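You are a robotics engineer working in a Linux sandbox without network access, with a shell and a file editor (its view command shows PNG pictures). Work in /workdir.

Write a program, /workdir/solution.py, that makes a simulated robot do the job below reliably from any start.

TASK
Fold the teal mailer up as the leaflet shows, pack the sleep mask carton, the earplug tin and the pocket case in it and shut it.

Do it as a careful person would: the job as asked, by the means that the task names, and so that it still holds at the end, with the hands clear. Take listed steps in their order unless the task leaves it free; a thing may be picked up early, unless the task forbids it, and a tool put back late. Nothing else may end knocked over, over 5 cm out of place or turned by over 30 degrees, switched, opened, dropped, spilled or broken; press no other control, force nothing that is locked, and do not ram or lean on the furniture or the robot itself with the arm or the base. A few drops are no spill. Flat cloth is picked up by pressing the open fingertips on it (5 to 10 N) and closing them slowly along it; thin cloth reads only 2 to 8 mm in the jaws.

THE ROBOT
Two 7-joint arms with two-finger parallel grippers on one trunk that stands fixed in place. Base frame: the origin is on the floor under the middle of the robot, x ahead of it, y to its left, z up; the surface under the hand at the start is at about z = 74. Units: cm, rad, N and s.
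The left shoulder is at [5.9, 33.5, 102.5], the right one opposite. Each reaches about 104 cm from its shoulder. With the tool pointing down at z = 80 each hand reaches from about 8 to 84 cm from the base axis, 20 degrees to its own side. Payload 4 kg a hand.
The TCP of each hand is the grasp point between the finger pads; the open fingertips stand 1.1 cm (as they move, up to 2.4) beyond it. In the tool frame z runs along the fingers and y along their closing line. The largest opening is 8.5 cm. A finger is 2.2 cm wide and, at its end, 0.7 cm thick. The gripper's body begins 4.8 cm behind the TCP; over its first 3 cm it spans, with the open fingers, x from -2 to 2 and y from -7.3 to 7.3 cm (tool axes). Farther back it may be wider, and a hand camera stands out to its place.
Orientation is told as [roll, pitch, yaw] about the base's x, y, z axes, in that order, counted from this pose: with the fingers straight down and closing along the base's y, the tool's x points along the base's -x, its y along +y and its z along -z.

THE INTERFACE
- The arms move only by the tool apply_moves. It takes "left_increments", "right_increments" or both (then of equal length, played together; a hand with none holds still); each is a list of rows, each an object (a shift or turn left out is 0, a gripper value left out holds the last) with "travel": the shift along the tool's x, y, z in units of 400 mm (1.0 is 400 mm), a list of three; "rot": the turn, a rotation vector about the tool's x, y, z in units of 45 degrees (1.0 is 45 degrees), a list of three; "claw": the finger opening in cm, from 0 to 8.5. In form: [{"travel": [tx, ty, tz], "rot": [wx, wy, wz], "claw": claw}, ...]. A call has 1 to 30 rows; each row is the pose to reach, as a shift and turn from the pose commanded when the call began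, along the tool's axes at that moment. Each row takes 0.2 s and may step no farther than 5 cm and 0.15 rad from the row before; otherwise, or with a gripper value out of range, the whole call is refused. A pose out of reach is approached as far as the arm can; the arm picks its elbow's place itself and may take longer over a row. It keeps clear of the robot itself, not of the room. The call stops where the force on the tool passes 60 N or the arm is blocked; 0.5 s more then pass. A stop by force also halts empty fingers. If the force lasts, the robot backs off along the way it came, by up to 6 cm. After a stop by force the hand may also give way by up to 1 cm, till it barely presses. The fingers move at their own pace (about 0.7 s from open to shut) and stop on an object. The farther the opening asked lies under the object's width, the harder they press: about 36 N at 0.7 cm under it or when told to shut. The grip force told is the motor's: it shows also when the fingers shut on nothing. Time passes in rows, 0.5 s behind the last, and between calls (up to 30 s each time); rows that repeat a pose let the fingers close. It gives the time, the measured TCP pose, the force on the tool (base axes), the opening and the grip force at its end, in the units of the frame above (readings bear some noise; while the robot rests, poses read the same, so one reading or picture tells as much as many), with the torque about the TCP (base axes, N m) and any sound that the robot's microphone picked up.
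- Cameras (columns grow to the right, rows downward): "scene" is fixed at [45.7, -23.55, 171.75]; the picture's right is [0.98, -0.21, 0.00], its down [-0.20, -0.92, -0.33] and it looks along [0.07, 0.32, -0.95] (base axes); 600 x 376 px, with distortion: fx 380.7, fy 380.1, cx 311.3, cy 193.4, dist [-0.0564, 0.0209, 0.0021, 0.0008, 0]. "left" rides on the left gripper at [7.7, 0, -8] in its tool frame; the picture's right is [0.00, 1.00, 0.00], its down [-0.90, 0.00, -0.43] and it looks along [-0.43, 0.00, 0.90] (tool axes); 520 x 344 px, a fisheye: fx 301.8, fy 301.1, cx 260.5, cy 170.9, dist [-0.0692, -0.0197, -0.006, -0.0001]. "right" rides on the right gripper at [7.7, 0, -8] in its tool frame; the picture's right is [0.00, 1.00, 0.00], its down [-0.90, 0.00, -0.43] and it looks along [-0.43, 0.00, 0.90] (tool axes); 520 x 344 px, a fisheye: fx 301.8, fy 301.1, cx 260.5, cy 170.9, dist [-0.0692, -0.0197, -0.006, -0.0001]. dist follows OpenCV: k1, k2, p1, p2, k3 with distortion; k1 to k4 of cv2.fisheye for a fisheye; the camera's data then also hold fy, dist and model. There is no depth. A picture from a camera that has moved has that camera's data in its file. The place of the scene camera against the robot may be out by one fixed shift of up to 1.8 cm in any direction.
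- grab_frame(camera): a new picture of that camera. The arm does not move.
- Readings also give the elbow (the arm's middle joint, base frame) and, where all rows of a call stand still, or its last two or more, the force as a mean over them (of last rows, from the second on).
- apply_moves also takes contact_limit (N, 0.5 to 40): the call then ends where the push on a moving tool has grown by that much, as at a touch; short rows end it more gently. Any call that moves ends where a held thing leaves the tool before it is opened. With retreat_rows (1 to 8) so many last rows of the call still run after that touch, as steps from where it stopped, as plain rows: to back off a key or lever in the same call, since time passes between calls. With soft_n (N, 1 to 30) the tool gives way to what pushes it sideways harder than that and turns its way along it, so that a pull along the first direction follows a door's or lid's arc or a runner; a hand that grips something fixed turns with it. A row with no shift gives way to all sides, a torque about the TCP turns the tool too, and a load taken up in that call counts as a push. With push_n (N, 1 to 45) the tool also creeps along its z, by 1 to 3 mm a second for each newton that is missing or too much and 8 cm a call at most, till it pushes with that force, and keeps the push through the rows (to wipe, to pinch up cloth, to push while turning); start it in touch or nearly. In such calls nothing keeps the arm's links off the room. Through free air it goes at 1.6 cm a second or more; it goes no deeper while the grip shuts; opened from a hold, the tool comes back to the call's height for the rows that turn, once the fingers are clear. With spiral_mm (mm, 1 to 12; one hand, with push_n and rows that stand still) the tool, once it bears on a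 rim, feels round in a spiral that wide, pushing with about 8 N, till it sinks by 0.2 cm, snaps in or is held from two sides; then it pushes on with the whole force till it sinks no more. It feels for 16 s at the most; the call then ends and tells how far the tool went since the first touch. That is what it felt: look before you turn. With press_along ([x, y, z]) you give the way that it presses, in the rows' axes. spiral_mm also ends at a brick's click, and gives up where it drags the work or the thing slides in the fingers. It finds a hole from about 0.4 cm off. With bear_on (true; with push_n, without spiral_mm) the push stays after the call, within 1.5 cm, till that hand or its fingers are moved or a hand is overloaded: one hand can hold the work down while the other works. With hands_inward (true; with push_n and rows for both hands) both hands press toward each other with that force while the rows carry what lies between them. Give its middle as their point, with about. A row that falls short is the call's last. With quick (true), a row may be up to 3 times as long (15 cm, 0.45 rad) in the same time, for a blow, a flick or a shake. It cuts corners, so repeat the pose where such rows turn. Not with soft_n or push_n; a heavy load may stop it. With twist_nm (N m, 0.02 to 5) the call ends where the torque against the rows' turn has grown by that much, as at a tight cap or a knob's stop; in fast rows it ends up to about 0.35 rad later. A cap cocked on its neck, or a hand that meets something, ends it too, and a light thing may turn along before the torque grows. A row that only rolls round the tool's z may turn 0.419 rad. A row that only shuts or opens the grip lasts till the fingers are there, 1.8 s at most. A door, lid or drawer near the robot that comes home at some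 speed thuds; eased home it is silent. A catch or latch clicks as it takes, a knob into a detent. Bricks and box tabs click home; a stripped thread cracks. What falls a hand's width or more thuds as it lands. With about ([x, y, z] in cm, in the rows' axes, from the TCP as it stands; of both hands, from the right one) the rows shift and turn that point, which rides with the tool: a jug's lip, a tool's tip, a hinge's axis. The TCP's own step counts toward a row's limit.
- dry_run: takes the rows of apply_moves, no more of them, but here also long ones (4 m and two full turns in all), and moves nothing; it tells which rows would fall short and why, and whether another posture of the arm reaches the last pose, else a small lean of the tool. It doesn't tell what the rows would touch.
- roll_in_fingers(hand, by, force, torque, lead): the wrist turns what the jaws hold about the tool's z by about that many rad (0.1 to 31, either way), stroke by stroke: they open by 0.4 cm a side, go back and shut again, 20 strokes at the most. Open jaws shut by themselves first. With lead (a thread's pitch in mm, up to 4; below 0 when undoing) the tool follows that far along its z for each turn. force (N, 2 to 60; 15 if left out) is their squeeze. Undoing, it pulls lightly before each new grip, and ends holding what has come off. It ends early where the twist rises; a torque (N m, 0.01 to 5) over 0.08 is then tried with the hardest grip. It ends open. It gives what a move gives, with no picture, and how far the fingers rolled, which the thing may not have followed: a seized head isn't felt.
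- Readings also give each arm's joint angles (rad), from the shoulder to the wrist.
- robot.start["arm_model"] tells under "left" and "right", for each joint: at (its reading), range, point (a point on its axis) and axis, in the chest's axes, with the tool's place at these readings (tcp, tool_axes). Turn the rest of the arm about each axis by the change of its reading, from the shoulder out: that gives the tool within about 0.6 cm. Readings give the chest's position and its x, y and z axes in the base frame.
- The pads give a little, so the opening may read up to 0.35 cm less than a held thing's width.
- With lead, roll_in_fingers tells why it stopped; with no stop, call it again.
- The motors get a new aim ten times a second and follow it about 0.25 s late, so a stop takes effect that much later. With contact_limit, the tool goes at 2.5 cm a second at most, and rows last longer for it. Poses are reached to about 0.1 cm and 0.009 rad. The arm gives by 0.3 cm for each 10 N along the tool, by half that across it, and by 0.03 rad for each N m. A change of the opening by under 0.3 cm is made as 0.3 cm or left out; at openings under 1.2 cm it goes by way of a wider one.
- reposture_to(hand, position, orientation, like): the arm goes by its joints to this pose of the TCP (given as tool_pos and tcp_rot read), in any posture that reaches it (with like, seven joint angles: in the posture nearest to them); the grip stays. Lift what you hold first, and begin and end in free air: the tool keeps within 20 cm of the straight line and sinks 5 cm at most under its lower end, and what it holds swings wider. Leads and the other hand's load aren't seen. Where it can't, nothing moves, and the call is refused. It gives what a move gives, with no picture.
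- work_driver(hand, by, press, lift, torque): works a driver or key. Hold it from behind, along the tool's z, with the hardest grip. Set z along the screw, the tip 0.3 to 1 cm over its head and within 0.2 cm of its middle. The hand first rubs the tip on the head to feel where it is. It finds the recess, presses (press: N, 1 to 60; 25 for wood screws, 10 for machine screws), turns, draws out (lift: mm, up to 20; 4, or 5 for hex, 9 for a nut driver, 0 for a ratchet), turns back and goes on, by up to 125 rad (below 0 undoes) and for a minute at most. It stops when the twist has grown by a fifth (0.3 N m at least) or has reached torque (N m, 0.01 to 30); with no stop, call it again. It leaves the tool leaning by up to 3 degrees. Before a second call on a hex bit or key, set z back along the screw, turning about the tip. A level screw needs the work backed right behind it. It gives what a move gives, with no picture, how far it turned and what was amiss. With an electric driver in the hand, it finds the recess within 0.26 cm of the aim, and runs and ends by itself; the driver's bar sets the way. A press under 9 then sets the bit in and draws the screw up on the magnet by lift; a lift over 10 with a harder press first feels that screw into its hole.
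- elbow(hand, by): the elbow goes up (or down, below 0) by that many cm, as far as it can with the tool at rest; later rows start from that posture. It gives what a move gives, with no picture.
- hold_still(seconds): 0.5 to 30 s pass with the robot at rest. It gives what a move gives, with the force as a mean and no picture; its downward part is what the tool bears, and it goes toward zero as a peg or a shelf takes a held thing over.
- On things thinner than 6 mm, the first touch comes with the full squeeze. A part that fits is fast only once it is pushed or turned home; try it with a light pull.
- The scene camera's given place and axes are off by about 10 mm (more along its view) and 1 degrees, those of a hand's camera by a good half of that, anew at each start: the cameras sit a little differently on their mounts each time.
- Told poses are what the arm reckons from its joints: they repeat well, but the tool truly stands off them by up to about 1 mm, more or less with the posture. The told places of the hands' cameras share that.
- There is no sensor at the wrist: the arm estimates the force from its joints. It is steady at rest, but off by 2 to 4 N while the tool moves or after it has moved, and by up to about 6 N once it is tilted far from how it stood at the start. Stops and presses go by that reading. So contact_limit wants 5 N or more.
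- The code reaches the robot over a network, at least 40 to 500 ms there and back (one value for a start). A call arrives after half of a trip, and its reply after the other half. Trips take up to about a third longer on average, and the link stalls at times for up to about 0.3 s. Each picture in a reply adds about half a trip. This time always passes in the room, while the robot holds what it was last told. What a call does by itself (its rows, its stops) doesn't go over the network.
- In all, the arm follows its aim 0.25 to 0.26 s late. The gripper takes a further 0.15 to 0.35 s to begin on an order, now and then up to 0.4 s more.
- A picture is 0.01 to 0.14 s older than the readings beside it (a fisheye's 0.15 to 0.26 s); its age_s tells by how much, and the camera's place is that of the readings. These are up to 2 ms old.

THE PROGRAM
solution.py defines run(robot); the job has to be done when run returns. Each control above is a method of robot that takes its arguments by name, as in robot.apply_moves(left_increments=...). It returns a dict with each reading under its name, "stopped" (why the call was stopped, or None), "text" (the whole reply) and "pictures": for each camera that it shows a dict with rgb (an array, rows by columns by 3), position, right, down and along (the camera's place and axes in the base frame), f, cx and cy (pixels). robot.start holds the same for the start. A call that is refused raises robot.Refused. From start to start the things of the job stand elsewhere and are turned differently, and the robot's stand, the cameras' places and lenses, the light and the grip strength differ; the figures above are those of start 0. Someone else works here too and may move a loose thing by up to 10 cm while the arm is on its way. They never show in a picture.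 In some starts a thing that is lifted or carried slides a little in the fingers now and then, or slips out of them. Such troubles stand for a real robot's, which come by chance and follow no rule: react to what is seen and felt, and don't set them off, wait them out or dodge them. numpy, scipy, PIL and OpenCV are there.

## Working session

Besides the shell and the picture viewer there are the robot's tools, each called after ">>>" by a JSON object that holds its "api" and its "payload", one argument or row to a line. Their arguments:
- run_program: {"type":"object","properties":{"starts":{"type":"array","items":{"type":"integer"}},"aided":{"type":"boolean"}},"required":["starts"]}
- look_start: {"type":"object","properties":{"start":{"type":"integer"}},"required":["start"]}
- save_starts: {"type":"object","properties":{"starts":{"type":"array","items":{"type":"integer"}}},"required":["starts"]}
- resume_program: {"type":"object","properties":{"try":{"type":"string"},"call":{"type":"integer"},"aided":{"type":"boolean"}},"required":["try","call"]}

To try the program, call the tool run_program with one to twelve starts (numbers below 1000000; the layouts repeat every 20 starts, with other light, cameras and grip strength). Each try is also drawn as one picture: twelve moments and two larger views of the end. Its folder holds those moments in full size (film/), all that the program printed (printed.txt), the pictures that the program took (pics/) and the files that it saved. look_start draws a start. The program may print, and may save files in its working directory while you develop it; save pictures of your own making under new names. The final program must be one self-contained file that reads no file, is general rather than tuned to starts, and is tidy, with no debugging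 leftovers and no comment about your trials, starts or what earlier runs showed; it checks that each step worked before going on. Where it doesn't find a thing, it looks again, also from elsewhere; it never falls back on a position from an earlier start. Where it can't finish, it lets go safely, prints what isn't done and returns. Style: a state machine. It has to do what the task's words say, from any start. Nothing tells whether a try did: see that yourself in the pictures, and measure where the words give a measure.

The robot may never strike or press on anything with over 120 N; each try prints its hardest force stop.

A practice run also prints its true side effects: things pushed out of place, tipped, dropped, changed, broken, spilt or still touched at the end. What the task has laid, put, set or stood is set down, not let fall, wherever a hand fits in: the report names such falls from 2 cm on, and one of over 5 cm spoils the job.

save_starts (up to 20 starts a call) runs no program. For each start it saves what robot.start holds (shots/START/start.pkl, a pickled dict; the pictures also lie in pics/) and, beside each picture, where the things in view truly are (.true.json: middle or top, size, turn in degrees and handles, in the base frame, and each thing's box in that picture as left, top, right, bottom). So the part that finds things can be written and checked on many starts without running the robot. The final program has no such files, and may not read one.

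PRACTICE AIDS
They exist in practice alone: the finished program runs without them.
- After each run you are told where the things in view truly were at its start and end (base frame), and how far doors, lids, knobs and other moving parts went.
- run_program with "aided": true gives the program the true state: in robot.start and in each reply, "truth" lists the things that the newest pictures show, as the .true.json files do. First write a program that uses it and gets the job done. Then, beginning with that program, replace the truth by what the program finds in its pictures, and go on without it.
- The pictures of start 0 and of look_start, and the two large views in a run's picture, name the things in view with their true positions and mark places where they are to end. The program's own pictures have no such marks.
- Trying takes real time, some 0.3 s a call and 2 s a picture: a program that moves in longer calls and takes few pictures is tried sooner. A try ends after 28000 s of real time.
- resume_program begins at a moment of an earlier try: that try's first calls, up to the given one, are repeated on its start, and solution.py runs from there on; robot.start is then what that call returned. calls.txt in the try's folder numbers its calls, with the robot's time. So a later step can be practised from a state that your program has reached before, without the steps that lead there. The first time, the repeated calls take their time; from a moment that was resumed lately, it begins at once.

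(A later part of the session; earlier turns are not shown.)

>>> {"api": "run_program", "payload": {
  "starts": [126,130,139,122,124,125,132,138,129,127],
  "aided": true
}}

```text
start 126: the program ran to its end; ended at 973 s after 417 calls; force stops 0; side effects: none; picture: runs/103_start126/film.png
truly, at the start (base frame, cm): teal mailer middle [41.0, 30.3, 74.1], turned -86.0 degrees; sleep mask carton middle [46.2, -4.4, 75.3], turned -78.0 degrees; teal mailer inside top [41.4, 30.4, 74.3], turned -86.0 degrees; earplug tin middle [38.8, -5.6, 75.3], turned -90.0 degrees; pocket case middle [32.0, -7.2, 75.3], turned -74.0 degrees; order tray middle [39.3, -5.5, 74.5], turned -80.0 degrees; teal mailer right inner wall middle [42.2, 11.5, 74.1], turned to 0.0 degrees (shut 90.0, open 0.0); teal mailer left back ear middle [48.9, 41.9, 74.1], turned to 0.0 degrees (shut 90.0, open 0.0); teal mailer left lid wing middle [57.8, 41.5, 74.1], turned to 0.0 degrees (shut 90.0, open 0.0); teal mailer left inner wall middle [39.8, 49.2, 74.1], turned to 0.0 degrees (shut 90.0, open 0.0); teal mailer right wall top middle [42.0, 14.9, 74.1], turned to 0.0 degrees (shut 90.0, open 0.0); teal mailer left wall top middle [40.0, 45.8, 74.1], turned to 0.0 degrees (shut 90.0, open 0.0); teal mailer left outer wall middle [40.2, 42.3, 74.1], turned to -0.0 degrees (shut 90.0, open 0.0); teal mailer right outer wall middle [41.7, 18.4, 74.1], turned to -0.0 degrees (shut 90.0, open 0.0); teal mailer right back ear middle [50.3, 19.9, 74.1], turned to 0.0 degrees (shut 90.0, open 0.0); teal mailer lid middle [58.4, 31.5, 74.1], turned to -0.0 degrees (shut 90.0, open 0.0)
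truly, at the end (base frame, cm): teal mailer left wall top middle [45.2, 22.0, 80.4], turned to 94.3 degrees (shut 90.0, open 0.0); teal mailer left outer wall middle [45.2, 22.3, 77.3], turned to 89.6 degrees (shut 90.0, open 0.0); teal mailer left lid wing middle [45.3, 21.2, 77.9], turned to 88.4 degrees (shut 90.0, open 0.0); teal mailer left inner wall middle [45.2, 21.7, 77.3], turned to 85.7 degrees (shut 90.0, open 0.0); teal mailer lid middle [45.2, 13.5, 80.2], turned to 91.5 degrees (shut 90.0, open 0.0); order tray middle [39.3, -5.5, 74.5], turned -80.0 degrees; teal mailer front wall middle [39.5, 13.5, 77.3], turned to 89.7 degrees (shut 90.0, open 0.0); teal mailer tuck flap middle [39.8, 13.5, 77.2], turned to 88.1 degrees (shut 90.0, open 0.0)
truly, parts that move: teal mailer right inner wall turns from 90 (shut) to 0 (open) degrees: 0 at the start, 0 to 102.7 on the way, 86.2 at the end; teal mailer left back ear turns from 90 (shut) to 0 (open) degrees: 0 at the start, -18.4 to 153.1 on the way, 89.5 at the end; teal mailer left lid wing turns from 90 (shut) to 0 (open) degrees: 0 at the start, 0 to 165.5 on the way, 88.4 at the end; teal mailer left inner wall turns from 90 (shut) to 0 (open) degrees: 0 at the start, 0 to 109.6 on the way, 85.7 at the end; teal mailer right wall top turns from 90 (shut) to 0 (open) degrees: 0 at the start, -0.1 to 99.1 on the way, 93.2 at the end; teal mailer left wall top turns from 90 (shut) to 0 (open) degrees: 0 at the start, -0.4 to 99.4 on the way, 94.3 at the end; teal mailer left outer wall turns from 90 (shut) to 0 (open) degrees: -0 at the start, -0 to 90.4 on the way, 89.6 at the end; teal mailer right outer wall turns from 90 (shut) to 0 (open) degrees: -0 at the start, -0.9 to 90.8 on the way, 89.6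 at the end
The mailer is folded, packed and shut.

start 130: the program ran to its end; ended at 1129 s after 448 calls; force stops 0; side effects: none; picture: runs/103_start130/film.png
truly, at the start (base frame, cm): teal mailer middle [51.6, 23.6, 74.1], turned -55.0 degrees; sleep mask carton middle [54.3, -8.8, 75.3], turned -114.0 degrees; teal mailer inside top [52.0, 23.8, 74.3], turned -55.0 degrees; earplug tin middle [47.6, -5.6, 75.3], turned -126.0 degrees; pocket case middle [41.1, -2.9, 75.3], turned -110.0 degrees; teal mailer left back ear middle [52.4, 37.6, 74.1], turned to 0.0 degrees (shut 90.0, open 0.0); teal mailer left wall top middle [42.8, 36.3, 74.1], turned to 0.0 degrees (shut 90.0, open 0.0); teal mailer left lid wing middle [60.2, 41.8, 74.1], turned to 0.0 degrees (shut 90.0, open 0.0); teal mailer left outer wall middle [44.8, 33.4, 74.1], turned to -0.0 degrees (shut 90.0, open 0.0); teal mailer left inner wall middle [40.8, 39.1, 74.1], turned to 0.0 degrees (shut 90.0, open 0.0); order tray middle [48.0, -5.8, 74.5], turned -116.0 degrees; teal mailer back wall middle [58.9, 28.7, 74.1], turned to -0.0 degrees (shut 90.0, open 0.0); teal mailer lid middle [65.9, 33.6, 74.1], turned to -0.0 degrees (shut 90.0, open 0.0); teal mailer left front ear middle [38.2, 27.6, 74.1], turned to -0.0 degrees (shut 90.0, open 0.0); teal mailer tuck flap middle [72.7, 38.3, 74.1], turned to -0.0 degrees (shut 90.0, open 0.0); teal mailer front wall middle [44.5, 18.6, 74.1], turned to 0.0 degrees (shut 90.0, open 0.0)
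truly, at the end (base frame, cm): teal mailer left wall top middle [47.4, 23.4, 80.4], turned to 94.2 degrees (shut 90.0, open 0.0); teal mailer left outer wall middle [47.4, 23.7, 77.3], turned to 89.6 degrees (shut 90.0, open 0.0); teal mailer left lid wing middle [47.6, 22.6, 78.0], turned to 88.4 degrees (shut 90.0, open 0.0); teal mailer left inner wall middle [47.4, 23.0, 77.3], turned to 85.8 degrees (shut 90.0, open 0.0); teal mailer lid middle [47.5, 14.9, 80.3], turned to 90.6 degrees (shut 90.0, open 0.0); order tray middle [48.0, -5.8, 74.5], turned -116.0 degrees; teal mailer tuck flap middle [42.1, 14.9, 77.4], turned to 88.9 degrees (shut 90.0, open 0.0); teal mailer front wall middle [41.8, 14.9, 77.3], turned to 89.6 degrees (shut 90.0, open 0.0); teal mailer back wall middle [53.0, 14.8, 77.3], turned to 90.5 degrees (shut 90.0, open 0.0)
truly, parts that move: teal mailer left back ear turns from 90 (shut) to 0 (open) degrees: 0 at the start, -16.3 to 153.5 on the way, 89.5 at the end; teal mailer left wall top turns from 90 (shut) to 0 (open) degrees: 0 at the start, -0.4 to 99.4 on the way, 94.2 at the end; teal mailer left lid wing turns from 90 (shut) to 0 (open) degrees: 0 at the start, 0 to 166.8 on the way, 88.4 at the end; teal mailer left outer wall turns from 90 (shut) to 0 (open) degrees: -0 at the start, -0 to 90.4 on the way, 89.6 at the end; teal mailer left inner wall turns from 90 (shut) to 0 (open) degrees: 0 at the start, 0 to 104.4 on the way, 85.8 at the end; teal mailer back wall turns from 90 (shut) to 0 (open) degrees: -0 at the start, -0 to 145.8 on the way, 90.5 at the end; teal mailer lid turns from 90 (shut) to 0 (open) degrees: -0 at the start, -0 to 90.7 on the way, 90.6 at the end; teal mailer left front ear turns from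 90 (shut) to 0 (open) degrees: -0 at the start, -56.9 to 155.5 on the way, 89.5 at the end
The mailer is folded, packed and shut.

start 139: the program ran to its end; ended at 970 s after 433 calls; force stops 0; side effects: none; picture: runs/103_start139/film.png
truly, at the start (base frame, cm): teal mailer middle [42.0, 17.9, 74.1], turned -117.0 degrees; sleep mask carton middle [52.5, -22.4, 75.3], turned -110.0 degrees; teal mailer inside top [42.4, 17.7, 74.3], turned -117.0 degrees; earplug tin middle [45.5, -19.6, 75.3], turned -122.0 degrees; pocket case middle [38.9, -17.4, 75.3], turned -106.0 degrees; order tray middle [46.0, -19.8, 74.5], turned -112.0 degrees; teal mailer left back ear middle [54.7, 23.8, 74.1], turned to 0.0 degrees (shut 90.0, open 0.0); teal mailer left outer wall middle [47.4, 28.6, 74.1], turned to -0.0 degrees (shut 90.0, open 0.0); teal mailer back wall middle [49.9, 14.0, 74.1], turned to -0.0 degrees (shut 90.0, open 0.0); teal mailer right lid wing middle [53.1, 1.1, 74.1], turned to 0.0 degrees (shut 90.0, open 0.0); teal mailer left wall top middle [49.0, 31.7, 74.1], turned to 0.0 degrees (shut 90.0, open 0.0); teal mailer left lid wing middle [62.1, 19.0, 74.1], turned to 0.0 degrees (shut 90.0, open 0.0); teal mailer left inner wall middle [50.5, 34.8, 74.1], turned to 0.0 degrees (shut 90.0, open 0.0); teal mailer lid middle [57.6, 10.1, 74.1], turned to -0.0 degrees (shut 90.0, open 0.0); teal mailer left front ear middle [39.2, 31.6, 74.1], turned to -0.0 degrees (shut 90.0, open 0.0); teal mailer front wall middle [34.2, 21.9, 74.1], turned to 0.0 degrees (shut 90.0, open 0.0)
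truly, at the end (base frame, cm): order tray middle [46.0, -19.8, 74.5], turned -112.0 degrees; teal mailer left wall top middle [45.3, 18.2, 80.4], turned to 93.0 degrees (shut 90.0, open 0.0); teal mailer left outer wall middle [45.3, 18.6, 77.3], turned to 89.6 degrees (shut 90.0, open 0.0); teal mailer left inner wall middle [45.3, 17.8, 77.3], turned to 86.4 degrees (shut 90.0, open 0.0); teal mailer left lid wing middle [45.4, 17.4, 77.9], turned to 90.1 degrees (shut 90.0, open 0.0); teal mailer right wall top middle [45.5, 1.2, 80.4], turned to 92.8 degrees (shut 90.0, open 0.0)
truly, parts that move: teal mailer left back ear turns from 90 (shut) to 0 (open) degrees: 0 at the start, -19.6 to 154.5 on the way, 89.5 at the end; teal mailer left outer wall turns from 90 (shut) to 0 (open) degrees: -0 at the start, -0 to 90.4 on the way, 89.6 at the end; teal mailer back wall turns from 90 (shut) to 0 (open) degrees: -0 at the start, -0 to 147.5 on the way, 90.8 at the end; teal mailer right lid wing turns from 90 (shut) to 0 (open) degrees: 0 at the start, 0 to 171.5 on the way, 89 at the end; teal mailer left wall top turns from 90 (shut) to 0 (open) degrees: 0 at the start, -0.4 to 99.3 on the way, 93 at the end; teal mailer left lid wing turns from 90 (shut) to 0 (open) degrees: 0 at the start, 0 to 169.8 on the way, 90.1 at the end; teal mailer left inner wall turns from 90 (shut) to 0 (open) degrees: 0 at the start, 0 to 109 on the way, 86.4 at the end; teal mailer lid turns from 90 (shut) to 0 (open) degrees: -0 at the start, -0.2 to 91.5 on the way, 91.5 at the end
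pack: the tin is not in the jaws
The mailer is folded, packed and shut.

start 122: the program ran to its end; ended at 934 s after 426 calls; force stops 0; side effects: none; picture: runs/103_start122/film.png
truly, at the start (base frame, cm): teal mailer middle [36.8, 25.8, 74.1], turned -103.0 degrees; sleep mask carton middle [59.2, -20.6, 75.3], turned -166.0 degrees; teal mailer inside top [37.2, 25.7, 74.3], turned -103.0 degrees; earplug tin middle [57.6, -13.2, 75.3], turned -178.0 degrees; pocket case middle [55.7, -6.5, 75.3], turned -162.0 degrees; order tray middle [57.7, -13.7, 74.5], turned -168.0 degrees; teal mailer left back ear middle [47.7, 34.5, 74.1], turned to 0.0 degrees (shut 90.0, open 0.0); teal mailer left lid wing middle [56.1, 31.5, 74.1], turned to 0.0 degrees (shut 90.0, open 0.0); teal mailer left outer wall middle [39.5, 37.5, 74.1], turned to -0.0 degrees (shut 90.0, open 0.0); teal mailer left wall top middle [40.3, 40.8, 74.1], turned to 0.0 degrees (shut 90.0, open 0.0); teal mailer back wall middle [45.4, 23.8, 74.1], turned to -0.0 degrees (shut 90.0, open 0.0); teal mailer left inner wall middle [41.1, 44.2, 74.1], turned to 0.0 degrees (shut 90.0, open 0.0); teal mailer lid middle [53.8, 21.8, 74.1], turned to -0.0 degrees (shut 90.0, open 0.0); teal mailer left front ear middle [30.8, 38.5, 74.1], turned to -0.0 degrees (shut 90.0, open 0.0); teal mailer tuck flap middle [61.8, 19.9, 74.1], turned to -0.0 degrees (shut 90.0, open 0.0); teal mailer right lid wing middle [51.5, 12.0, 74.1], turned to 0.0 degrees (shut 90.0, open 0.0)
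truly, at the end (base frame, cm): teal mailer left wall top middle [45.3, 18.2, 80.4], turned to 94.3 degrees (shut 90.0, open 0.0); order tray middle [57.7, -13.7, 74.5], turned -168.0 degrees; teal mailer left outer wall middle [45.3, 18.6, 77.3], turned to 89.6 degrees (shut 90.0, open 0.0); teal mailer left lid wing middle [45.4, 17.5, 77.9], turned to 88.2 degrees (shut 90.0, open 0.0); teal mailer left inner wall middle [45.3, 17.9, 77.3], turned to 85.9 degrees (shut 90.0, open 0.0); teal mailer right wall top middle [45.4, 1.2, 80.4], turned to 92.7 degrees (shut 90.0, open 0.0)
truly, parts that move: teal mailer left back ear turns from 90 (shut) to 0 (open) degrees: 0 at the start, -19.2 to 157.2 on the way, 89.5 at the end; teal mailer left lid wing turns from 90 (shut) to 0 (open) degrees: 0 at the start, 0 to 167 on the way, 88.2 at the end; teal mailer left outer wall turns from 90 (shut) to 0 (open) degrees: -0 at the start, -0.1 to 90.4 on the way, 89.6 at the end; teal mailer left wall top turns from 90 (shut) to 0 (open) degrees: 0 at the start, -0.5 to 99.4 on the way, 94.3 at the end; teal mailer back wall turns from 90 (shut) to 0 (open) degrees: -0 at the start, -0 to 147.4 on the way, 90.9 at the end; teal mailer left inner wall turns from 90 (shut) to 0 (open) degrees: 0 at the start, 0 to 109.5 on the way, 85.9 at the end; teal mailer lid turns from 90 (shut) to 0 (open) degrees: -0 at the start, -0.2 to 91.5 on the way, 91.5 at the end; teal mailer left front ear turns from 90 (shut) to 0 (open) degrees: -0 at the start, -64.5 to 152.3 on the way, 89.5 at the end
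The mailer is folded, packed and shut.

start 124: the program ran to its end; ended at 950 s after 407 calls; force stops 0; side effects: none; picture: runs/103_start124/film.png
truly, at the start (base frame, cm): teal mailer middle [36.3, 22.9, 74.1], turned -107.0 degrees; sleep mask carton middle [57.2, -28.3, 75.3], turned -152.0 degrees; teal mailer inside top [36.7, 22.8, 74.3], turned -107.0 degrees; earplug tin middle [53.9, -21.6, 75.3], turned -164.0 degrees; pocket case middle [50.5, -15.4, 75.3], turned -148.0 degrees; teal mailer lid middle [53.0, 17.8, 74.1], turned to -0.0 degrees (shut 90.0, open 0.0); teal mailer back wall middle [44.8, 20.3, 74.1], turned to -0.0 degrees (shut 90.0, open 0.0); teal mailer left lid wing middle [56.0, 27.4, 74.1], turned to 0.0 degrees (shut 90.0, open 0.0); teal mailer left back ear middle [47.8, 30.9, 74.1], turned to 0.0 degrees (shut 90.0, open 0.0); teal mailer tuck flap middle [60.9, 15.4, 74.1], turned to -0.0 degrees (shut 90.0, open 0.0); teal mailer right lid wing middle [50.2, 8.2, 74.1], turned to 0.0 degrees (shut 90.0, open 0.0); teal mailer right back ear middle [41.4, 9.8, 74.1], turned to 0.0 degrees (shut 90.0, open 0.0); order tray middle [54.2, -22.0, 74.5], turned -154.0 degrees; teal mailer left outer wall middle [39.8, 34.4, 74.1], turned to -0.0 degrees (shut 90.0, open 0.0); teal mailer left wall top middle [40.8, 37.7, 74.1], turned to 0.0 degrees (shut 90.0, open 0.0); teal mailer right outer wall middle [32.9, 11.4, 74.1], turned to -0.0 degrees (shut 90.0, open 0.0)
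truly, at the end (base frame, cm): order tray middle [54.2, -22.0, 74.5], turned -154.0 degrees; teal mailer left wall top middle [44.6, 18.2, 80.4], turned to 93.5 degrees (shut 90.0, open 0.0); teal mailer left outer wall middle [44.6, 18.5, 77.3], turned to 89.6 degrees (shut 90.0, open 0.0); teal mailer left lid wing middle [44.7, 17.4, 77.9], turned to 89.0 degrees (shut 90.0, open 0.0); teal mailer left inner wall middle [44.6, 17.8, 77.3], turned to 85.9 degrees (shut 90.0, open 0.0); teal mailer right wall top middle [45.0, 1.1, 80.4], turned to 93.5 degrees (shut 90.0, open 0.0)
truly, parts that move: teal mailer lid turns from 90 (shut) to 0 (open) degrees: -0 at the start, -0.1 to 91.5 on the way, 91.5 at the end; teal mailer back wall turns from 90 (shut) to 0 (open) degrees: -0 at the start, -0 to 147.6 on the way, 90.9 at the end; teal mailer left lid wing turns from 90 (shut) to 0 (open) degrees: 0 at the start, 0 to 169.3 on the way, 89 at the end; teal mailer left back ear turns from 90 (shut) to 0 (open) degrees: 0 at the start, -19.9 to 152.4 on the way, 89.5 at the end; teal mailer tuck flap turns from 90 (shut) to 0 (open) degrees: -0 at the start, -1.4 to 108.6 on the way, 88.1 at the end; teal mailer right lid wing turns from 90 (shut) to 0 (open) degrees: 0 at the start, 0 to 164.7 on the way, 89 at the end; teal mailer right back ear turns from 90 (shut) to 0 (open) degrees: 0 at the start, -19.9 to 150.2 on the way, 89.5 at the end; teal mailer left outer wall turns from 90 (shut) to 0 (open) degrees: -0 at the start, -0 to 90.4 on the way, 89.6 at the end
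The mailer is folded, packed and shut.

start 125: the program ran to its end; ended at 935 s after 426 calls; force stops 0; side effects: none; picture: runs/103_start125/film.png
truly, at the start (base frame, cm): teal mailer middle [47.4, 19.4, 74.1], turned -17.0 degrees; sleep mask carton middle [60.4, -19.3, 75.3], turned -20.0 degrees; teal mailer inside top [47.5, 19.8, 74.3], turned -17.0 degrees; earplug tin middle [57.5, -26.3, 75.3], turned -32.0 degrees; pocket case middle [55.3, -32.9, 75.3], turned -16.0 degrees; order tray middle [57.7, -25.8, 74.5], turned -22.0 degrees; teal mailer back wall middle [50.0, 27.8, 74.1], turned to -0.0 degrees (shut 90.0, open 0.0); teal mailer right back ear middle [60.4, 24.5, 74.1], turned to 0.0 degrees (shut 90.0, open 0.0); teal mailer right outer wall middle [58.9, 15.9, 74.1], turned to -0.0 degrees (shut 90.0, open 0.0); teal mailer front wall middle [44.8, 11.0, 74.1], turned to 0.0 degrees (shut 90.0, open 0.0); teal mailer left back ear middle [39.4, 30.9, 74.1], turned to 0.0 degrees (shut 90.0, open 0.0); teal mailer left outer wall middle [35.9, 22.9, 74.1], turned to -0.0 degrees (shut 90.0, open 0.0); teal mailer lid middle [52.5, 36.1, 74.1], turned to -0.0 degrees (shut 90.0, open 0.0); teal mailer right wall top middle [62.2, 14.9, 74.1], turned to 0.0 degrees (shut 90.0, open 0.0); teal mailer right front ear middle [55.4, 7.9, 74.1], turned to -0.0 degrees (shut 90.0, open 0.0); teal mailer right lid wing middle [62.1, 33.2, 74.1], turned to 0.0 degrees (shut 90.0, open 0.0)
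truly, at the end (base frame, cm): order tray middle [57.7, -25.8, 74.5], turned -22.0 degrees; teal mailer left wall top middle [44.6, 18.4, 80.4], turned to 93.2 degrees (shut 90.0, open 0.0); teal mailer left outer wall middle [44.6, 18.7, 77.3], turned to 89.6 degrees (shut 90.0, open 0.0); teal mailer left lid wing middle [44.8, 17.6, 77.9], turned to 89.0 degrees (shut 90.0, open 0.0); teal mailer left inner wall middle [44.6, 18.0, 77.3], turned to 86.1 degrees (shut 90.0, open 0.0); teal mailer right wall top middle [44.7, 1.3, 80.4], turned to 92.7 degrees (shut 90.0, open 0.0)
truly, parts that move: teal mailer back wall turns from 90 (shut) to 0 (open) degrees: -0 at the start, -0 to 147.4 on the way, 90.9 at the end; teal mailer right back ear turns from 90 (shut) to 0 (open) degrees: 0 at the start, -19.2 to 153.5 on the way, 89.5 at the end; teal mailer right outer wall turns from 90 (shut) to 0 (open) degrees: -0 at the start, -0 to 90.7 on the way, 89.6 at the end; teal mailer front wall turns from 90 (shut) to 0 (open) degrees: 0 at the start, -0.2 to 157.7 on the way, 89.4 at the end; teal mailer left back ear turns from 90 (shut) to 0 (open) degrees: 0 at the start, -19.2 to 153.3 on the way, 89.5 at the end; teal mailer left outer wall turns from 90 (shut) to 0 (open) degrees: -0 at the start, -0 to 90.4 on the way, 89.6 at the end; teal mailer lid turns from 90 (shut) to 0 (open) degrees: -0 at the start, -0.1 to 91.5 on the way, 91.5 at the end; teal mailer right wall top turns from 90 (shut) to 0 (open) degrees: 0 at the start, 0 to 98.7 on the way, 92.7 at the end
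The mailer is folded, packed and shut.

start 132: the program ran to its end; ended at 1035 s after 433 calls; force stops 0; side effects: none; picture: runs/103_start132/film.png
truly, at the start (base frame, cm): teal mailer middle [39.8, 23.8, 74.1], turned -118.0 degrees; sleep mask carton middle [63.2, -11.2, 75.3], turned -94.0 degrees; teal mailer inside top [40.1, 23.7, 74.3], turned -118.0 degrees; earplug tin middle [55.7, -10.4, 75.3], turned -106.0 degrees; pocket case middle [48.7, -10.0, 75.3], turned -90.0 degrees; teal mailer left back ear middle [52.6, 29.5, 74.1], turned to 0.0 degrees (shut 90.0, open 0.0); teal mailer back wall middle [47.6, 19.7, 74.1], turned to -0.0 degrees (shut 90.0, open 0.0); teal mailer left outer wall middle [45.4, 34.5, 74.1], turned to -0.0 degrees (shut 90.0, open 0.0); teal mailer left wall top middle [47.0, 37.5, 74.1], turned to 0.0 degrees (shut 90.0, open 0.0); teal mailer left lid wing middle [59.9, 24.6, 74.1], turned to 0.0 degrees (shut 90.0, open 0.0); teal mailer left inner wall middle [48.6, 40.6, 74.1], turned to 0.0 degrees (shut 90.0, open 0.0); teal mailer lid middle [55.2, 15.7, 74.1], turned to -0.0 degrees (shut 90.0, open 0.0); teal mailer left front ear middle [37.2, 37.6, 74.1], turned to -0.0 degrees (shut 90.0, open 0.0); teal mailer front wall middle [32.0, 27.9, 74.1], turned to 0.0 degrees (shut 90.0, open 0.0); teal mailer right back ear middle [42.3, 10.1, 74.1], turned to 0.0 degrees (shut 90.0, open 0.0); order tray middle [56.2, -10.5, 74.5], turned -96.0 degrees
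truly, at the end (base frame, cm): teal mailer left wall top middle [44.9, 18.3, 80.4], turned to 92.9 degrees (shut 90.0, open 0.0); teal mailer left outer wall middle [44.9, 18.7, 77.3], turned to 89.6 degrees (shut 90.0, open 0.0); teal mailer left lid wing middle [45.0, 17.5, 77.9], turned to 89.0 degrees (shut 90.0, open 0.0); order tray middle [56.2, -10.5, 74.5], turned -96.0 degrees; teal mailer right wall top middle [44.8, 1.3, 80.4], turned to 90.8 degrees (shut 90.0, open 0.0)
truly, parts that move: teal mailer left back ear turns from 90 (shut) to 0 (open) degrees: 0 at the start, -20.3 to 156.1 on the way, 89.5 at the end; teal mailer back wall turns from 90 (shut) to 0 (open) degrees: -0 at the start, -0.1 to 147.8 on the way, 90.7 at the end; teal mailer left outer wall turns from 90 (shut) to 0 (open) degrees: -0 at the start, -0 to 90.4 on the way, 89.6 at the end; teal mailer left wall top turns from 90 (shut) to 0 (open) degrees: 0 at the start, -0.5 to 99.3 on the way, 92.9 at the end; teal mailer left lid wing turns from 90 (shut) to 0 (open) degrees: 0 at the start, 0 to 170.6 on the way, 89 at the end; teal mailer left inner wall turns from 90 (shut) to 0 (open) degrees: 0 at the start, 0 to 109 on the way, 86.5 at the end; teal mailer lid turns from 90 (shut) to 0 (open) degrees: -0 at the start, -0.1 to 91.5 on the way, 91.5 at the end; teal mailer left front ear turns from 90 (shut) to 0 (open) degrees: -0 at the start, -67.5 to 154.1 on the way, 89.5 at the end
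The mailer is folded, packed and shut.

start 138: the program ran to its end; ended at 1028 s after 406 calls; force stops 0; side effects: none; picture: runs/103_start138/film.png
truly, at the start (base frame, cm): teal mailer middle [36.7, 18.7, 74.1], turned -115.0 degrees; sleep mask carton middle [45.7, -18.6, 75.3], turned 102.0 degrees; teal mailer inside top [37.1, 18.6, 74.3], turned -115.0 degrees; earplug tin middle [53.1, -17.3, 75.3], turned 90.0 degrees; pocket case middle [59.9, -15.6, 75.3], turned 106.0 degrees; order tray middle [52.6, -17.3, 74.5], turned 100.0 degrees; teal mailer left back ear middle [49.3, 24.9, 74.1], turned to 0.0 degrees (shut 90.0, open 0.0); teal mailer left outer wall middle [41.9, 29.6, 74.1], turned to -0.0 degrees (shut 90.0, open 0.0); teal mailer left wall top middle [43.4, 32.7, 74.1], turned to 0.0 degrees (shut 90.0, open 0.0); teal mailer left lid wing middle [56.8, 20.3, 74.1], turned to 0.0 degrees (shut 90.0, open 0.0); teal mailer back wall middle [44.7, 14.9, 74.1], turned to -0.0 degrees (shut 90.0, open 0.0); teal mailer left inner wall middle [44.8, 35.8, 74.1], turned to 0.0 degrees (shut 90.0, open 0.0); teal mailer lid middle [52.5, 11.2, 74.1], turned to -0.0 degrees (shut 90.0, open 0.0); teal mailer left front ear middle [33.6, 32.4, 74.1], turned to -0.0 degrees (shut 90.0, open 0.0); teal mailer front wall middle [28.8, 22.5, 74.1], turned to 0.0 degrees (shut 90.0, open 0.0); teal mailer tuck flap middle [59.9, 7.7, 74.1], turned to -0.0 degrees (shut 90.0, open 0.0)
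truly, at the end (base frame, cm): order tray middle [52.6, -17.3, 74.5], turned 100.0 degrees; teal mailer left wall top middle [44.7, 18.4, 80.4], turned to 93.1 degrees (shut 90.0, open 0.0); teal mailer left outer wall middle [44.7, 18.8, 77.3], turned to 89.6 degrees (shut 90.0, open 0.0); teal mailer left lid wing middle [44.9, 17.6, 77.9], turned to 89.0 degrees (shut 90.0, open 0.0)
truly, parts that move: teal mailer left back ear turns from 90 (shut) to 0 (open) degrees: 0 at the start, -19.9 to 156.4 on the way, 89.5 at the end; teal mailer left outer wall turns from 90 (shut) to 0 (open) degrees: -0 at the start, -0 to 90.4 on the way, 89.6 at the end; teal mailer left wall top turns from 90 (shut) to 0 (open) degrees: 0 at the start, -0.4 to 99.5 on the way, 93.1 at the end; teal mailer left lid wing turns from 90 (shut) to 0 (open) degrees: 0 at the start, 0 to 170.2 on the way, 89 at the end; teal mailer back wall turns from 90 (shut) to 0 (open) degrees: -0 at the start, -0 to 147.7 on the way, 90.9 at the end; teal mailer left inner wall turns from 90 (shut) to 0 (open) degrees: 0 at the start, 0 to 109.2 on the way, 86.3 at the end; teal mailer lid turns from 90 (shut) to 0 (open) degrees: -0 at the start, -0.1 to 91.5 on the way, 91.5 at the end; teal mailer left front ear turns from 90 (shut) to 0 (open) degrees: -0 at the start, -59.4 to 153.7 on the way, 89.5 at the end
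The mailer is folded, packed and shut.

start 129: the program ran to its end; ended at 1016 s after 462 calls; force stops 0; side effects: none; picture: runs/103_start129/film.png
truly, at the start (base frame, cm): teal mailer middle [40.2, 24.1, 74.1], turned -117.0 degrees; sleep mask carton middle [48.5, -7.1, 75.3], turned -11.0 degrees; teal mailer inside top [40.6, 23.9, 74.3], turned -117.0 degrees; earplug tin middle [46.8, -14.4, 75.3], turned -23.0 degrees; pocket case middle [45.6, -21.3, 75.3], turned -7.0 degrees; teal mailer left back ear middle [52.9, 30.0, 74.1], turned to 0.0 degrees (shut 90.0, open 0.0); teal mailer left outer wall middle [45.6, 34.8, 74.1], turned to -0.0 degrees (shut 90.0, open 0.0); teal mailer left lid wing middle [60.3, 25.2, 74.1], turned to 0.0 degrees (shut 90.0, open 0.0); teal mailer left wall top middle [47.2, 37.9, 74.1], turned to 0.0 degrees (shut 90.0, open 0.0); teal mailer left inner wall middle [48.7, 41.0, 74.1], turned to 0.0 degrees (shut 90.0, open 0.0); teal mailer back wall middle [48.1, 20.1, 74.1], turned to -0.0 degrees (shut 90.0, open 0.0); order tray middle [46.9, -13.9, 74.5], turned -13.0 degrees; teal mailer lid middle [55.8, 16.3, 74.1], turned to -0.0 degrees (shut 90.0, open 0.0); teal mailer left front ear middle [37.4, 37.8, 74.1], turned to -0.0 degrees (shut 90.0, open 0.0); teal mailer tuck flap middle [63.2, 12.5, 74.1], turned to -0.0 degrees (shut 90.0, open 0.0); teal mailer front wall middle [32.4, 28.1, 74.1], turned to 0.0 degrees (shut 90.0, open 0.0)
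truly, at the end (base frame, cm): order tray middle [46.9, -13.9, 74.5], turned -13.0 degrees; teal mailer left wall top middle [45.1, 18.4, 80.4], turned to 94.0 degrees (shut 90.0, open 0.0); teal mailer left outer wall middle [45.1, 18.7, 77.3], turned to 89.6 degrees (shut 90.0, open 0.0); teal mailer left lid wing middle [45.3, 17.6, 77.9], turned to 88.6 degrees (shut 90.0, open 0.0); teal mailer left inner wall middle [45.1, 18.0, 77.3], turned to 85.7 degrees (shut 90.0, open 0.0); teal mailer right wall top middle [45.3, 1.4, 80.4], turned to 93.5 degrees (shut 90.0, open 0.0)
truly, parts that move: teal mailer left back ear turns from 90 (shut) to 0 (open) degrees: 0 at the start, -18 to 154.8 on the way, 89.5 at the end; teal mailer left outer wall turns from 90 (shut) to 0 (open) degrees: -0 at the start, -0 to 90.4 on the way, 89.6 at the end; teal mailer left lid wing turns from 90 (shut) to 0 (open) degrees: 0 at the start, 0 to 168.2 on the way, 88.6 at the end; teal mailer left wall top turns from 90 (shut) to 0 (open) degrees: 0 at the start, -0.4 to 99.3 on the way, 94 at the end; teal mailer left inner wall turns from 90 (shut) to 0 (open) degrees: 0 at the start, 0 to 109.5 on the way, 85.7 at the end; teal mailer back wall turns from 90 (shut) to 0 (open) degrees: -0 at the start, -0 to 146.8 on the way, 90.5 at the end; teal mailer lid turns from 90 (shut) to 0 (open) degrees: -0 at the start, -0 to 91.5 on the way, 91.5 at the end; teal mailer left front ear turns from 90 (shut) to 0 (open) degrees: -0 at the start, -59.2 to 156.1 on the way, 89.5 at the end
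raise_front_wall: front stands at only 18 degrees
The mailer is folded, packed and shut.

start 127: the program ran to its end; ended at 1053 s after 463 calls; force stops 0; side effects: none; picture: runs/103_start127/film.png
truly, at the start (base frame, cm): teal mailer middle [42.6, 23.0, 74.1], turned -140.0 degrees; sleep mask carton middle [59.0, -13.5, 75.3], turned -5.0 degrees; teal mailer inside top [42.9, 22.7, 74.3], turned -140.0 degrees; earplug tin middle [58.1, -20.9, 75.3], turned -17.0 degrees; pocket case middle [57.6, -27.9, 75.3], turned -1.0 degrees; teal mailer left outer wall middle [51.9, 30.7, 74.1], turned to -0.0 degrees (shut 90.0, open 0.0); teal mailer left back ear middle [56.6, 23.4, 74.1], turned to 0.0 degrees (shut 90.0, open 0.0); teal mailer back wall middle [48.2, 16.2, 74.1], turned to -0.0 degrees (shut 90.0, open 0.0); teal mailer left wall top middle [54.6, 32.9, 74.1], turned to 0.0 degrees (shut 90.0, open 0.0); teal mailer left front ear middle [45.6, 36.7, 74.1], turned to -0.0 degrees (shut 90.0, open 0.0); teal mailer front wall middle [37.1, 29.8, 74.1], turned to 0.0 degrees (shut 90.0, open 0.0); teal mailer left inner wall middle [57.2, 35.1, 74.1], turned to 0.0 degrees (shut 90.0, open 0.0); order tray middle [58.1, -20.4, 74.5], turned -7.0 degrees; teal mailer left lid wing middle [61.5, 15.9, 74.1], turned to 0.0 degrees (shut 90.0, open 0.0); teal mailer lid middle [53.7, 9.6, 74.1], turned to -0.0 degrees (shut 90.0, open 0.0); teal mailer right outer wall middle [33.4, 15.4, 74.1], turned to -0.0 degrees (shut 90.0, open 0.0)
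truly, at the end (base frame, cm): order tray middle [58.1, -20.4, 74.5], turned -7.0 degrees; teal mailer left wall top middle [44.9, 18.3, 80.4], turned to 92.8 degrees (shut 90.0, open 0.0); teal mailer left outer wall middle [44.9, 18.6, 77.3], turned to 89.6 degrees (shut 90.0, open 0.0); teal mailer left lid wing middle [45.0, 17.5, 77.9], turned to 89.0 degrees (shut 90.0, open 0.0); teal mailer left inner wall middle [44.9, 17.9, 77.3], turned to 86.5 degrees (shut 90.0, open 0.0); teal mailer right wall top middle [45.0, 1.2, 80.4], turned to 92.7 degrees (shut 90.0, open 0.0)
truly, parts that move: teal mailer left outer wall turns from 90 (shut) to 0 (open) degrees: -0 at the start, -0 to 90.4 on the way, 89.6 at the end; teal mailer left back ear turns from 90 (shut) to 0 (open) degrees: 0 at the start, -19.7 to 155.2 on the way, 89.5 at the end; teal mailer back wall turns from 90 (shut) to 0 (open) degrees: -0 at the start, -0 to 147.5 on the way, 90.7 at the end; teal mailer left wall top turns from 90 (shut) to 0 (open) degrees: 0 at the start, -0.4 to 99.3 on the way, 92.8 at the end; teal mailer left front ear turns from 90 (shut) to 0 (open) degrees: -0 at the start, -62 to 154.2 on the way, 89.5 at the end; teal mailer front wall turns from 90 (shut) to 0 (open) degrees: 0 at the start, 0 to 155.9 on the way, 89.5 at the end; teal mailer left inner wall turns from 90 (shut) to 0 (open) degrees: 0 at the start, 0 to 109.5 on the way, 86.5 at the end; teal mailer left lid wing turns from 90 (shut) to 0 (open) degrees: 0 at the start, 0 to 172 on the way, 89 at the end
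raise_front_wall: front stands at only -4 degrees
The mailer is folded, packed and shut.
```

```bash
cd /workdir; dev/sum 103; for d in runs/103*; do echo $d; grep -h "level\|near\|pressed\|click" $d/log.txt | sed 's/|.*\] -\?[0-9]* t//' | cut -c1-60 | tr '\n' ';'; echo; done
```

```text
103_start122 ['426 end 933.9']
103_start124 ['407 end 949.5']
103_start125 ['426 end 934.9']
    260 look [44.5 10.1 -0.2] err [-0.2  0.2 -0.2] sup 0.58 BA 88/88
103_start126 ['417 end 972.8']
103_start127 ['463 end 1052.8']
    TROUBLE 95 front stands at only -4 degrees ['raise_front_wall:1131', 'expect:929']
    297 look [44.8 10.1  0. ] err [-0. -0.  0.] sup 0.59 BA 89/88
103_start129 ['462 end 1016.5']
    79 look [41.8 22.1 -3.3] err [-0.   0.1  0.7] sup 0.94 lfe -6/0 rfe -9/0 FR 18/1
    TROUBLE 79 front stands at only 18 degrees ['raise_front_wall:1131', 'expect:929']
    264 look [46.5 21.7  8.7] err [-0.1  0.1  0.7] sup 0.77 LI -2/0 ro 88/90 lbe 91/82
    273 look [44.6  9.9 -0.2] err [-0.1  0.1 -0.2] sup 0.64 BA 89/88 lbe 91/82
103_start130 ['448 end 1128.4']
103_start132 ['433 end 1034.8']
103_start138 ['406 end 1027.3']
103_start139 ['433 end 970.1']
    TROUBLE 316 the tin is not in the jaws ['pack:1310', 'pick:1493', 'pick:1295', 'carry:1274'] |r[  0.6 -29.5   3.4] F[1. 0. 2.] o4.52
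runs/103_start122
  199 level  0 rs83 ;  207 near  0 ri103 rfe90 rs71 rbe90 BA88 ;  211 pressed  0 ri107 rs73 ;   ! 216 ['heard: click, click'];  217 pressed  0 ri100 rs80 ;  249 level  0 ls84 li11 ;  257 near  0 li104 ls71 ;  261 pressed  0 li109 ;   ! 264 ['heard: click, click'];  266 pressed  0 li100 ls80 ;
runs/103_start124
  207 level  0 rs87 ;   ! 214 ['heard: click, click', 'stopped in row 1 (right ha;  217 near  0 ri99 rfe90 rs80 rbe90 BA89 ;  221 pressed  0  ;  253 level  0 ls83 li11 ;  261 near  0 li100 lfe90 ls80 ;   ! 262 ['heard: click, click'];  265 pressed  0 ls82 ;
runs/103_start125
  223 level  0 rs84 ;  231 near  0 ri104 rfe90 rs71 rbe90 BA87 ;  235 pressed  0 ri109 ;   ! 239 ['heard: click, click'];  240 pressed  0 ri100 rs80 ;  272 level  0 ls82 li11 ;  280 near  0 li103 lfe90 ls71 ;   ! 282 ['heard: click, click'];  285 pressed  0 li98 ls82 ;
runs/103_start126
  199 level  0 rs85 ;  207 near  0 ri103 rfe90 rs71 rbe90 BA88 ;   ! 208 ['heard: click, click', 'stopped in row 1 (right ha;  213 pressed  1 ri99 rs81 ;  245 level  0 ls85 li11 ;  253 near  0 li105 lfe90 ls70 ;   ! 255 ['heard: click, click', 'stopped in row 1 (left han;  258 pressed  0 li100 ls80 ;
runs/103_start127
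  255 level  0 rs88 ;  263 near  0 ri102 lbe89 rfe90 rs72 rbe90 BA87 ;  267 pressed  0 ri109 rs70 ;  272 pressed  0 ri100 rs80 ;   ! 274 ['heard: click, click'];  277 pressed  0  ;  309 level  0 ls86 li11 ;  317 near  0 li99 lfe90 ls74 ;   ! 319 ['heard: click, click', 'stopped in row 1 (left han;  322 pressed  0 ls81 ;
runs/103_start129
  239 level  0 rs87 ;   ! 246 ['heard: click, click', 'stopped in row 1 (right ha;  248 near  1 ri98 lbe89 rfe90 rs81 rbe90 BA88 ;  253 pressed  1 lbe86 rs83 ;  285 level  0 ls84 li11 ;  293 near  0 li104 lfe90 ls71 ;  297 pressed  0 li109 ;   ! 300 ['heard: click, click'];  302 pressed  0 li100 ls81 ;
runs/103_start130
  223 level  0 rs84 ;   ! 230 ['heard: click, click'];  231 near  0 ri98 lbe90 rbe90 rfe90 rs81 BA88 ;  235 pressed  0  ;  267 level  0 ls84 li10 ;  275 near  0 li104 lfe90 ls71 ;   ! 276 ['heard: click, click', 'stopped in row 1 (left han;  280 pressed  0 li99 ls82 ;
runs/103_start132
  207 level  0 rs87 ;  215 near  0 ri103 lbe88 rfe90 rs71 rbe90 BA87 ;  219 pressed  0 ri109 rs69 ;   ! 222 ['heard: click, click'];  224 pressed  0 ri100 rs80 ;  256 level  0 ls82 li11 ;  264 near  0 li99 lfe90 ls73 ;  268 pressed  0 li108 ls70 ;   ! 271 ['heard: click, click'];  273 pressed  0 li99 ls81 ;
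runs/103_start138
  199 level  0 rs84 ;  207 near  0 ri100 lbe89 rfe90 rs73 rbe90 BA88 ;  211 pressed  0 ri109 rs70 ;   ! 214 ['heard: click, click'];  216 pressed  0 ri100 rs80 ;  248 level  0 ls82 li11 ;  256 near  0 li100 lfe90 ls73 ;  260 pressed  0 li108 ls70 ;   ! 263 ['heard: click, click'];  265 pressed  0 li100 ls80 ;
runs/103_start139
  199 level  0 rs88 ;  208 near  0 ri109 rfe90 rbe90 rs70 BA87 ;  212 pressed  0  ;   ! 216 ['heard: click, click'];  217 pressed  0 ri100 rs80 ;  249 level  0 ls84 li11 ;  257 near  0 li109 lfe90 ls70 ;   ! 258 ['heard: click, click', 'stopped in row 1 (left han;  262 pressed  0 li100 ls80 ;
```

```bash
cd /workdir; cp -r src tmp/src_103; sed -n '/== pack (.tin/,/== pack (.case/p' runs/103_start139/log.txt | cut -c1-260; echo; sed -n '/== square_up/,/== raise_back_wall/p' runs/103_start127/log.txt | cut -c1-200; echo; sed -n '/== square_up/,/== raise_back_wall/p' runs/103_start129/log.txt | cut -c1-200; echo;  sed -n '/== roll_side (-1/,/== pack/p' runs/103_start129/log.txt | cut -c1-200
```

```text
298 == pack ('tin',) try0 t=699
  309 locate tin(45.6,-19.7) e[ 0.1 -0.1  1.4 -0.1] case(38.9,-17.4) e[ 0.   0.   0.3 -0.1] [81. 74.]
  TROUBLE 316 the tin is not in the jaws ['pack:1310', 'pick:1493', 'pick:1295', 'carry:1274'] |r[  0.6 -29.5   3.4] F[1. 0. 2.] o4.52
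322 == pack ('tin',) try1 t=739
  331 look [45.4  9.9 -0. ] err [-0.  0. -0.] sup 0.78 
  339 locate tin(51.8,-21.9) e[ 0.1 -0.1  3.2 -0.1] case(38.9,-17.4) e[ 0.  -0.   0.5 -0.2] [82. 74.]
  346 picked |r[  6.5 -31.6   3.4] F[-0. -0.  2.] o5.28 [89.]
   ! 348 ["stopped in row 18 (right hand): the force on the tool changed by as much as was asked; the commanded pose now lies on the row's line, as far along as the tool got"]
351 == pack ('case',) try0 t=787

39 == square_up () try0 t=74
  45 look [ 42.7  22.9 -50.5] err [ 0.1 -0.1 -0.5] sup 0.97 
  53 look [ 42.6  17.8 -24. ] err [ 0.1 -0.2  0. ] sup 0.93 
  61 look [42.9 14.7 -5.3] err [ 0.1 -0.1 -0.3] sup 0.95 
  69 look [42.7 14.2 -0.8] err [ 0.1 -0.1  0.2] sup 0.93 
70 == raise_front_wall () try0 t=128
  79 look [42.6 14.1 -0.8] err [ 0.  -0.1  0.2] sup 0.71 
  95 look [42.3 14.1 -0.6] err [ 0.1 -0.1  0.4] sup 0.99 lfe 3/-0 rfe 2/0 FR -4/1
  TROUBLE 95 front stands at only -4 degrees ['raise_front_wall:1131', 'expect:929'] 
101 == raise_front_wall () try1 t=223
  110 look [42.3 14.1 -0.6] err [ 0.1 -0.1  0.4] sup 0.97 lfe -1/-0 rfe 1/0 FR -0/1
  113 look [42.3 14.2 -0.6] err [ 0.1 -0.   0.4] sup 0.93 
  119 look [42.2 14.  -0.6] err [ 0.  -0.2  0.4] sup 0.73 
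  135 look [41.9 14.   0.2] err [ 0.1 -0.1  0.2] sup 0.96 lfe -33/-35 rfe -31/-35 FR 91/93
136 == raise_back_wall () try0 t=315

39 == square_up () try0 t=73
  45 look [ 40.2  24.2 -26.6] err [0.  0.1 0.4] sup 0.93 
  53 look [42.2 22.1 -3.5] err [-0.   0.1  0.5] sup 0.91 
54 == raise_front_wall () try0 t=98
  63 look [42.2 22.2 -3.7] err [-0.   0.2  0.3] sup 0.72 
  79 look [41.8 22.1 -3.3] err [-0.   0.1  0.7] sup 0.94 lfe -6/0 rfe -9/0 FR 18/1
  TROUBLE 79 front stands at only 18 degrees ['raise_front_wall:1131', 'expect:929'] 
85 == raise_front_wall () try1 t=191
  94 look [41.8 22.1 -3.4] err [0.  0.1 0.6] sup 0.92 lfe 1/0 rfe 1/0 FR 0/1
  97 look [41.8 22.  -3.4] err [-0.   0.   0.6] sup 0.92 
  103 look [41.8 22.1 -3.5] err [-0.   0.2  0.5] sup 0.73 
  119 look [41.4 22.  -2.9] err [-0.   0.1  0.1] sup 0.95 lfe -31/-33 rfe -31/-33 FR 93/93
120 == raise_back_wall () try0 t=278

210 == roll_side (-1,) try0 t=538
  219 look [45.2 22.1  0.3] err [0.1 0.1 0.3] sup 0.82 BA 66/66
  229 half |l[-5.7  3.4  3.2] F[ 2.  3. -2.] o0.29 |r[ 0.1 -8.   8. ] F[-1. -2.  2.] o5.08 [45.1, 22.1, 74.1] 0 t 0 ri13 rs50 ro91 rbe97 lo4 
  237 upright |l[2.7 8.8 3.2] F[ 3.  1. -0.] o0.29 |r[ 0.  -8.1  7.9] F[-0. -1.  1.] o4.99 [45.1, 22.4, 74.2] 0 t 0 rs57 ri8 rbe92 
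  239 level |l[2.8 8.7 3.2] F[ 3.  0. -0.] o0.29 |r[ 0.  -7.6  6. ] F[-0. -1.  2.] o4.99 [45.1, 22.4, 74.2] 0 t 0 rs87 
   ! 246 ['heard: click, click', 'stopped in row 1 (right hand): the held thing left the tool; the commanded pose is now the measured one']
  248 near |l[2.9 8.6 3.3] F[ 1.  1. -1.] o0.29 |r[ 0.1 -8.3  0.9] F[-0. -2. -2.] o1.19 [45.5, 22.1, 74.3] 1 t 1 ri98 lbe89 rfe90 rs81 rbe90 BA88 
   ! 250 ['stopped in row 1 (right hand): the held thing left the tool; the commanded pose is now the measured one']
  253 pressed |l[3.  8.8 3.3] F[3. 3. 1.] o0.32 |r[-0.  -8.5  0.5] F[-2. -2.  2.] o1.07 [46.0, 22.1, 74.3] 4 t 1 lbe86 rs83 
  264 look [46.5 21.7  8.7] err [-0.1  0.1  0.7] sup 0.77 LI -2/0 ro 88/90 lbe 91/82
265 == roll_side (1,) try0 t=636
  273 look [44.6  9.9 -0.2] err [-0.1  0.1 -0.2] sup 0.64 BA 89/88 lbe 91/82
  283 half |l[-0.   8.   8.1] F[3. 2. 1.] o5.05 |r[-5.5 -2.4  3.2] F[-1. -2. -2.] o0.32 [44.7, 9.7, 74.2] 0 t 0 li13 ls50 lo90 lbe90 
  285 level |l[-0.   7.5  6.1] F[3. 1. 3.] o4.99 |r[-5.5 -2.4  3.2] F[-1. -2. -2.] o0.32 [44.7, 9.8, 74.2] 0 t 0 ls84 li11 
  293 near |l[0.  8.2 1. ] F[ 1. -2.  6.] o1.45 |r[-5.5 -2.3  3.3] F[-1.  3. -2.] o0.29 [44.7, 9.9, 74.2] 0 t 0 li104 lfe90 ls71 
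  297 pressed |l[0.  8.4 0.8] F[ 2. -1.  6.] o1.07 |r[-5.5 -2.3  3.3] F[-2.  2. -2.] o0.29 [44.7, 9.9, 74.1] 0 t 0 li109 
   ! 300 ['heard: click, click']
  302 pressed |l[0.1 8.4 0.3] F[ 0.  0. 14.] o0.96 |r[-5.5 -2.3  3.3] F[-2.  1. -2.] o0.29 [44.7, 9.8, 74.2] 0 t 0 li100 ls81 
  313 look [44.7  9.9  0.1] err [-0.   0.1  0.1] sup 0.87 LI 1/0 lo 89/90
314 == pack ('carton',) try0 t=719
```

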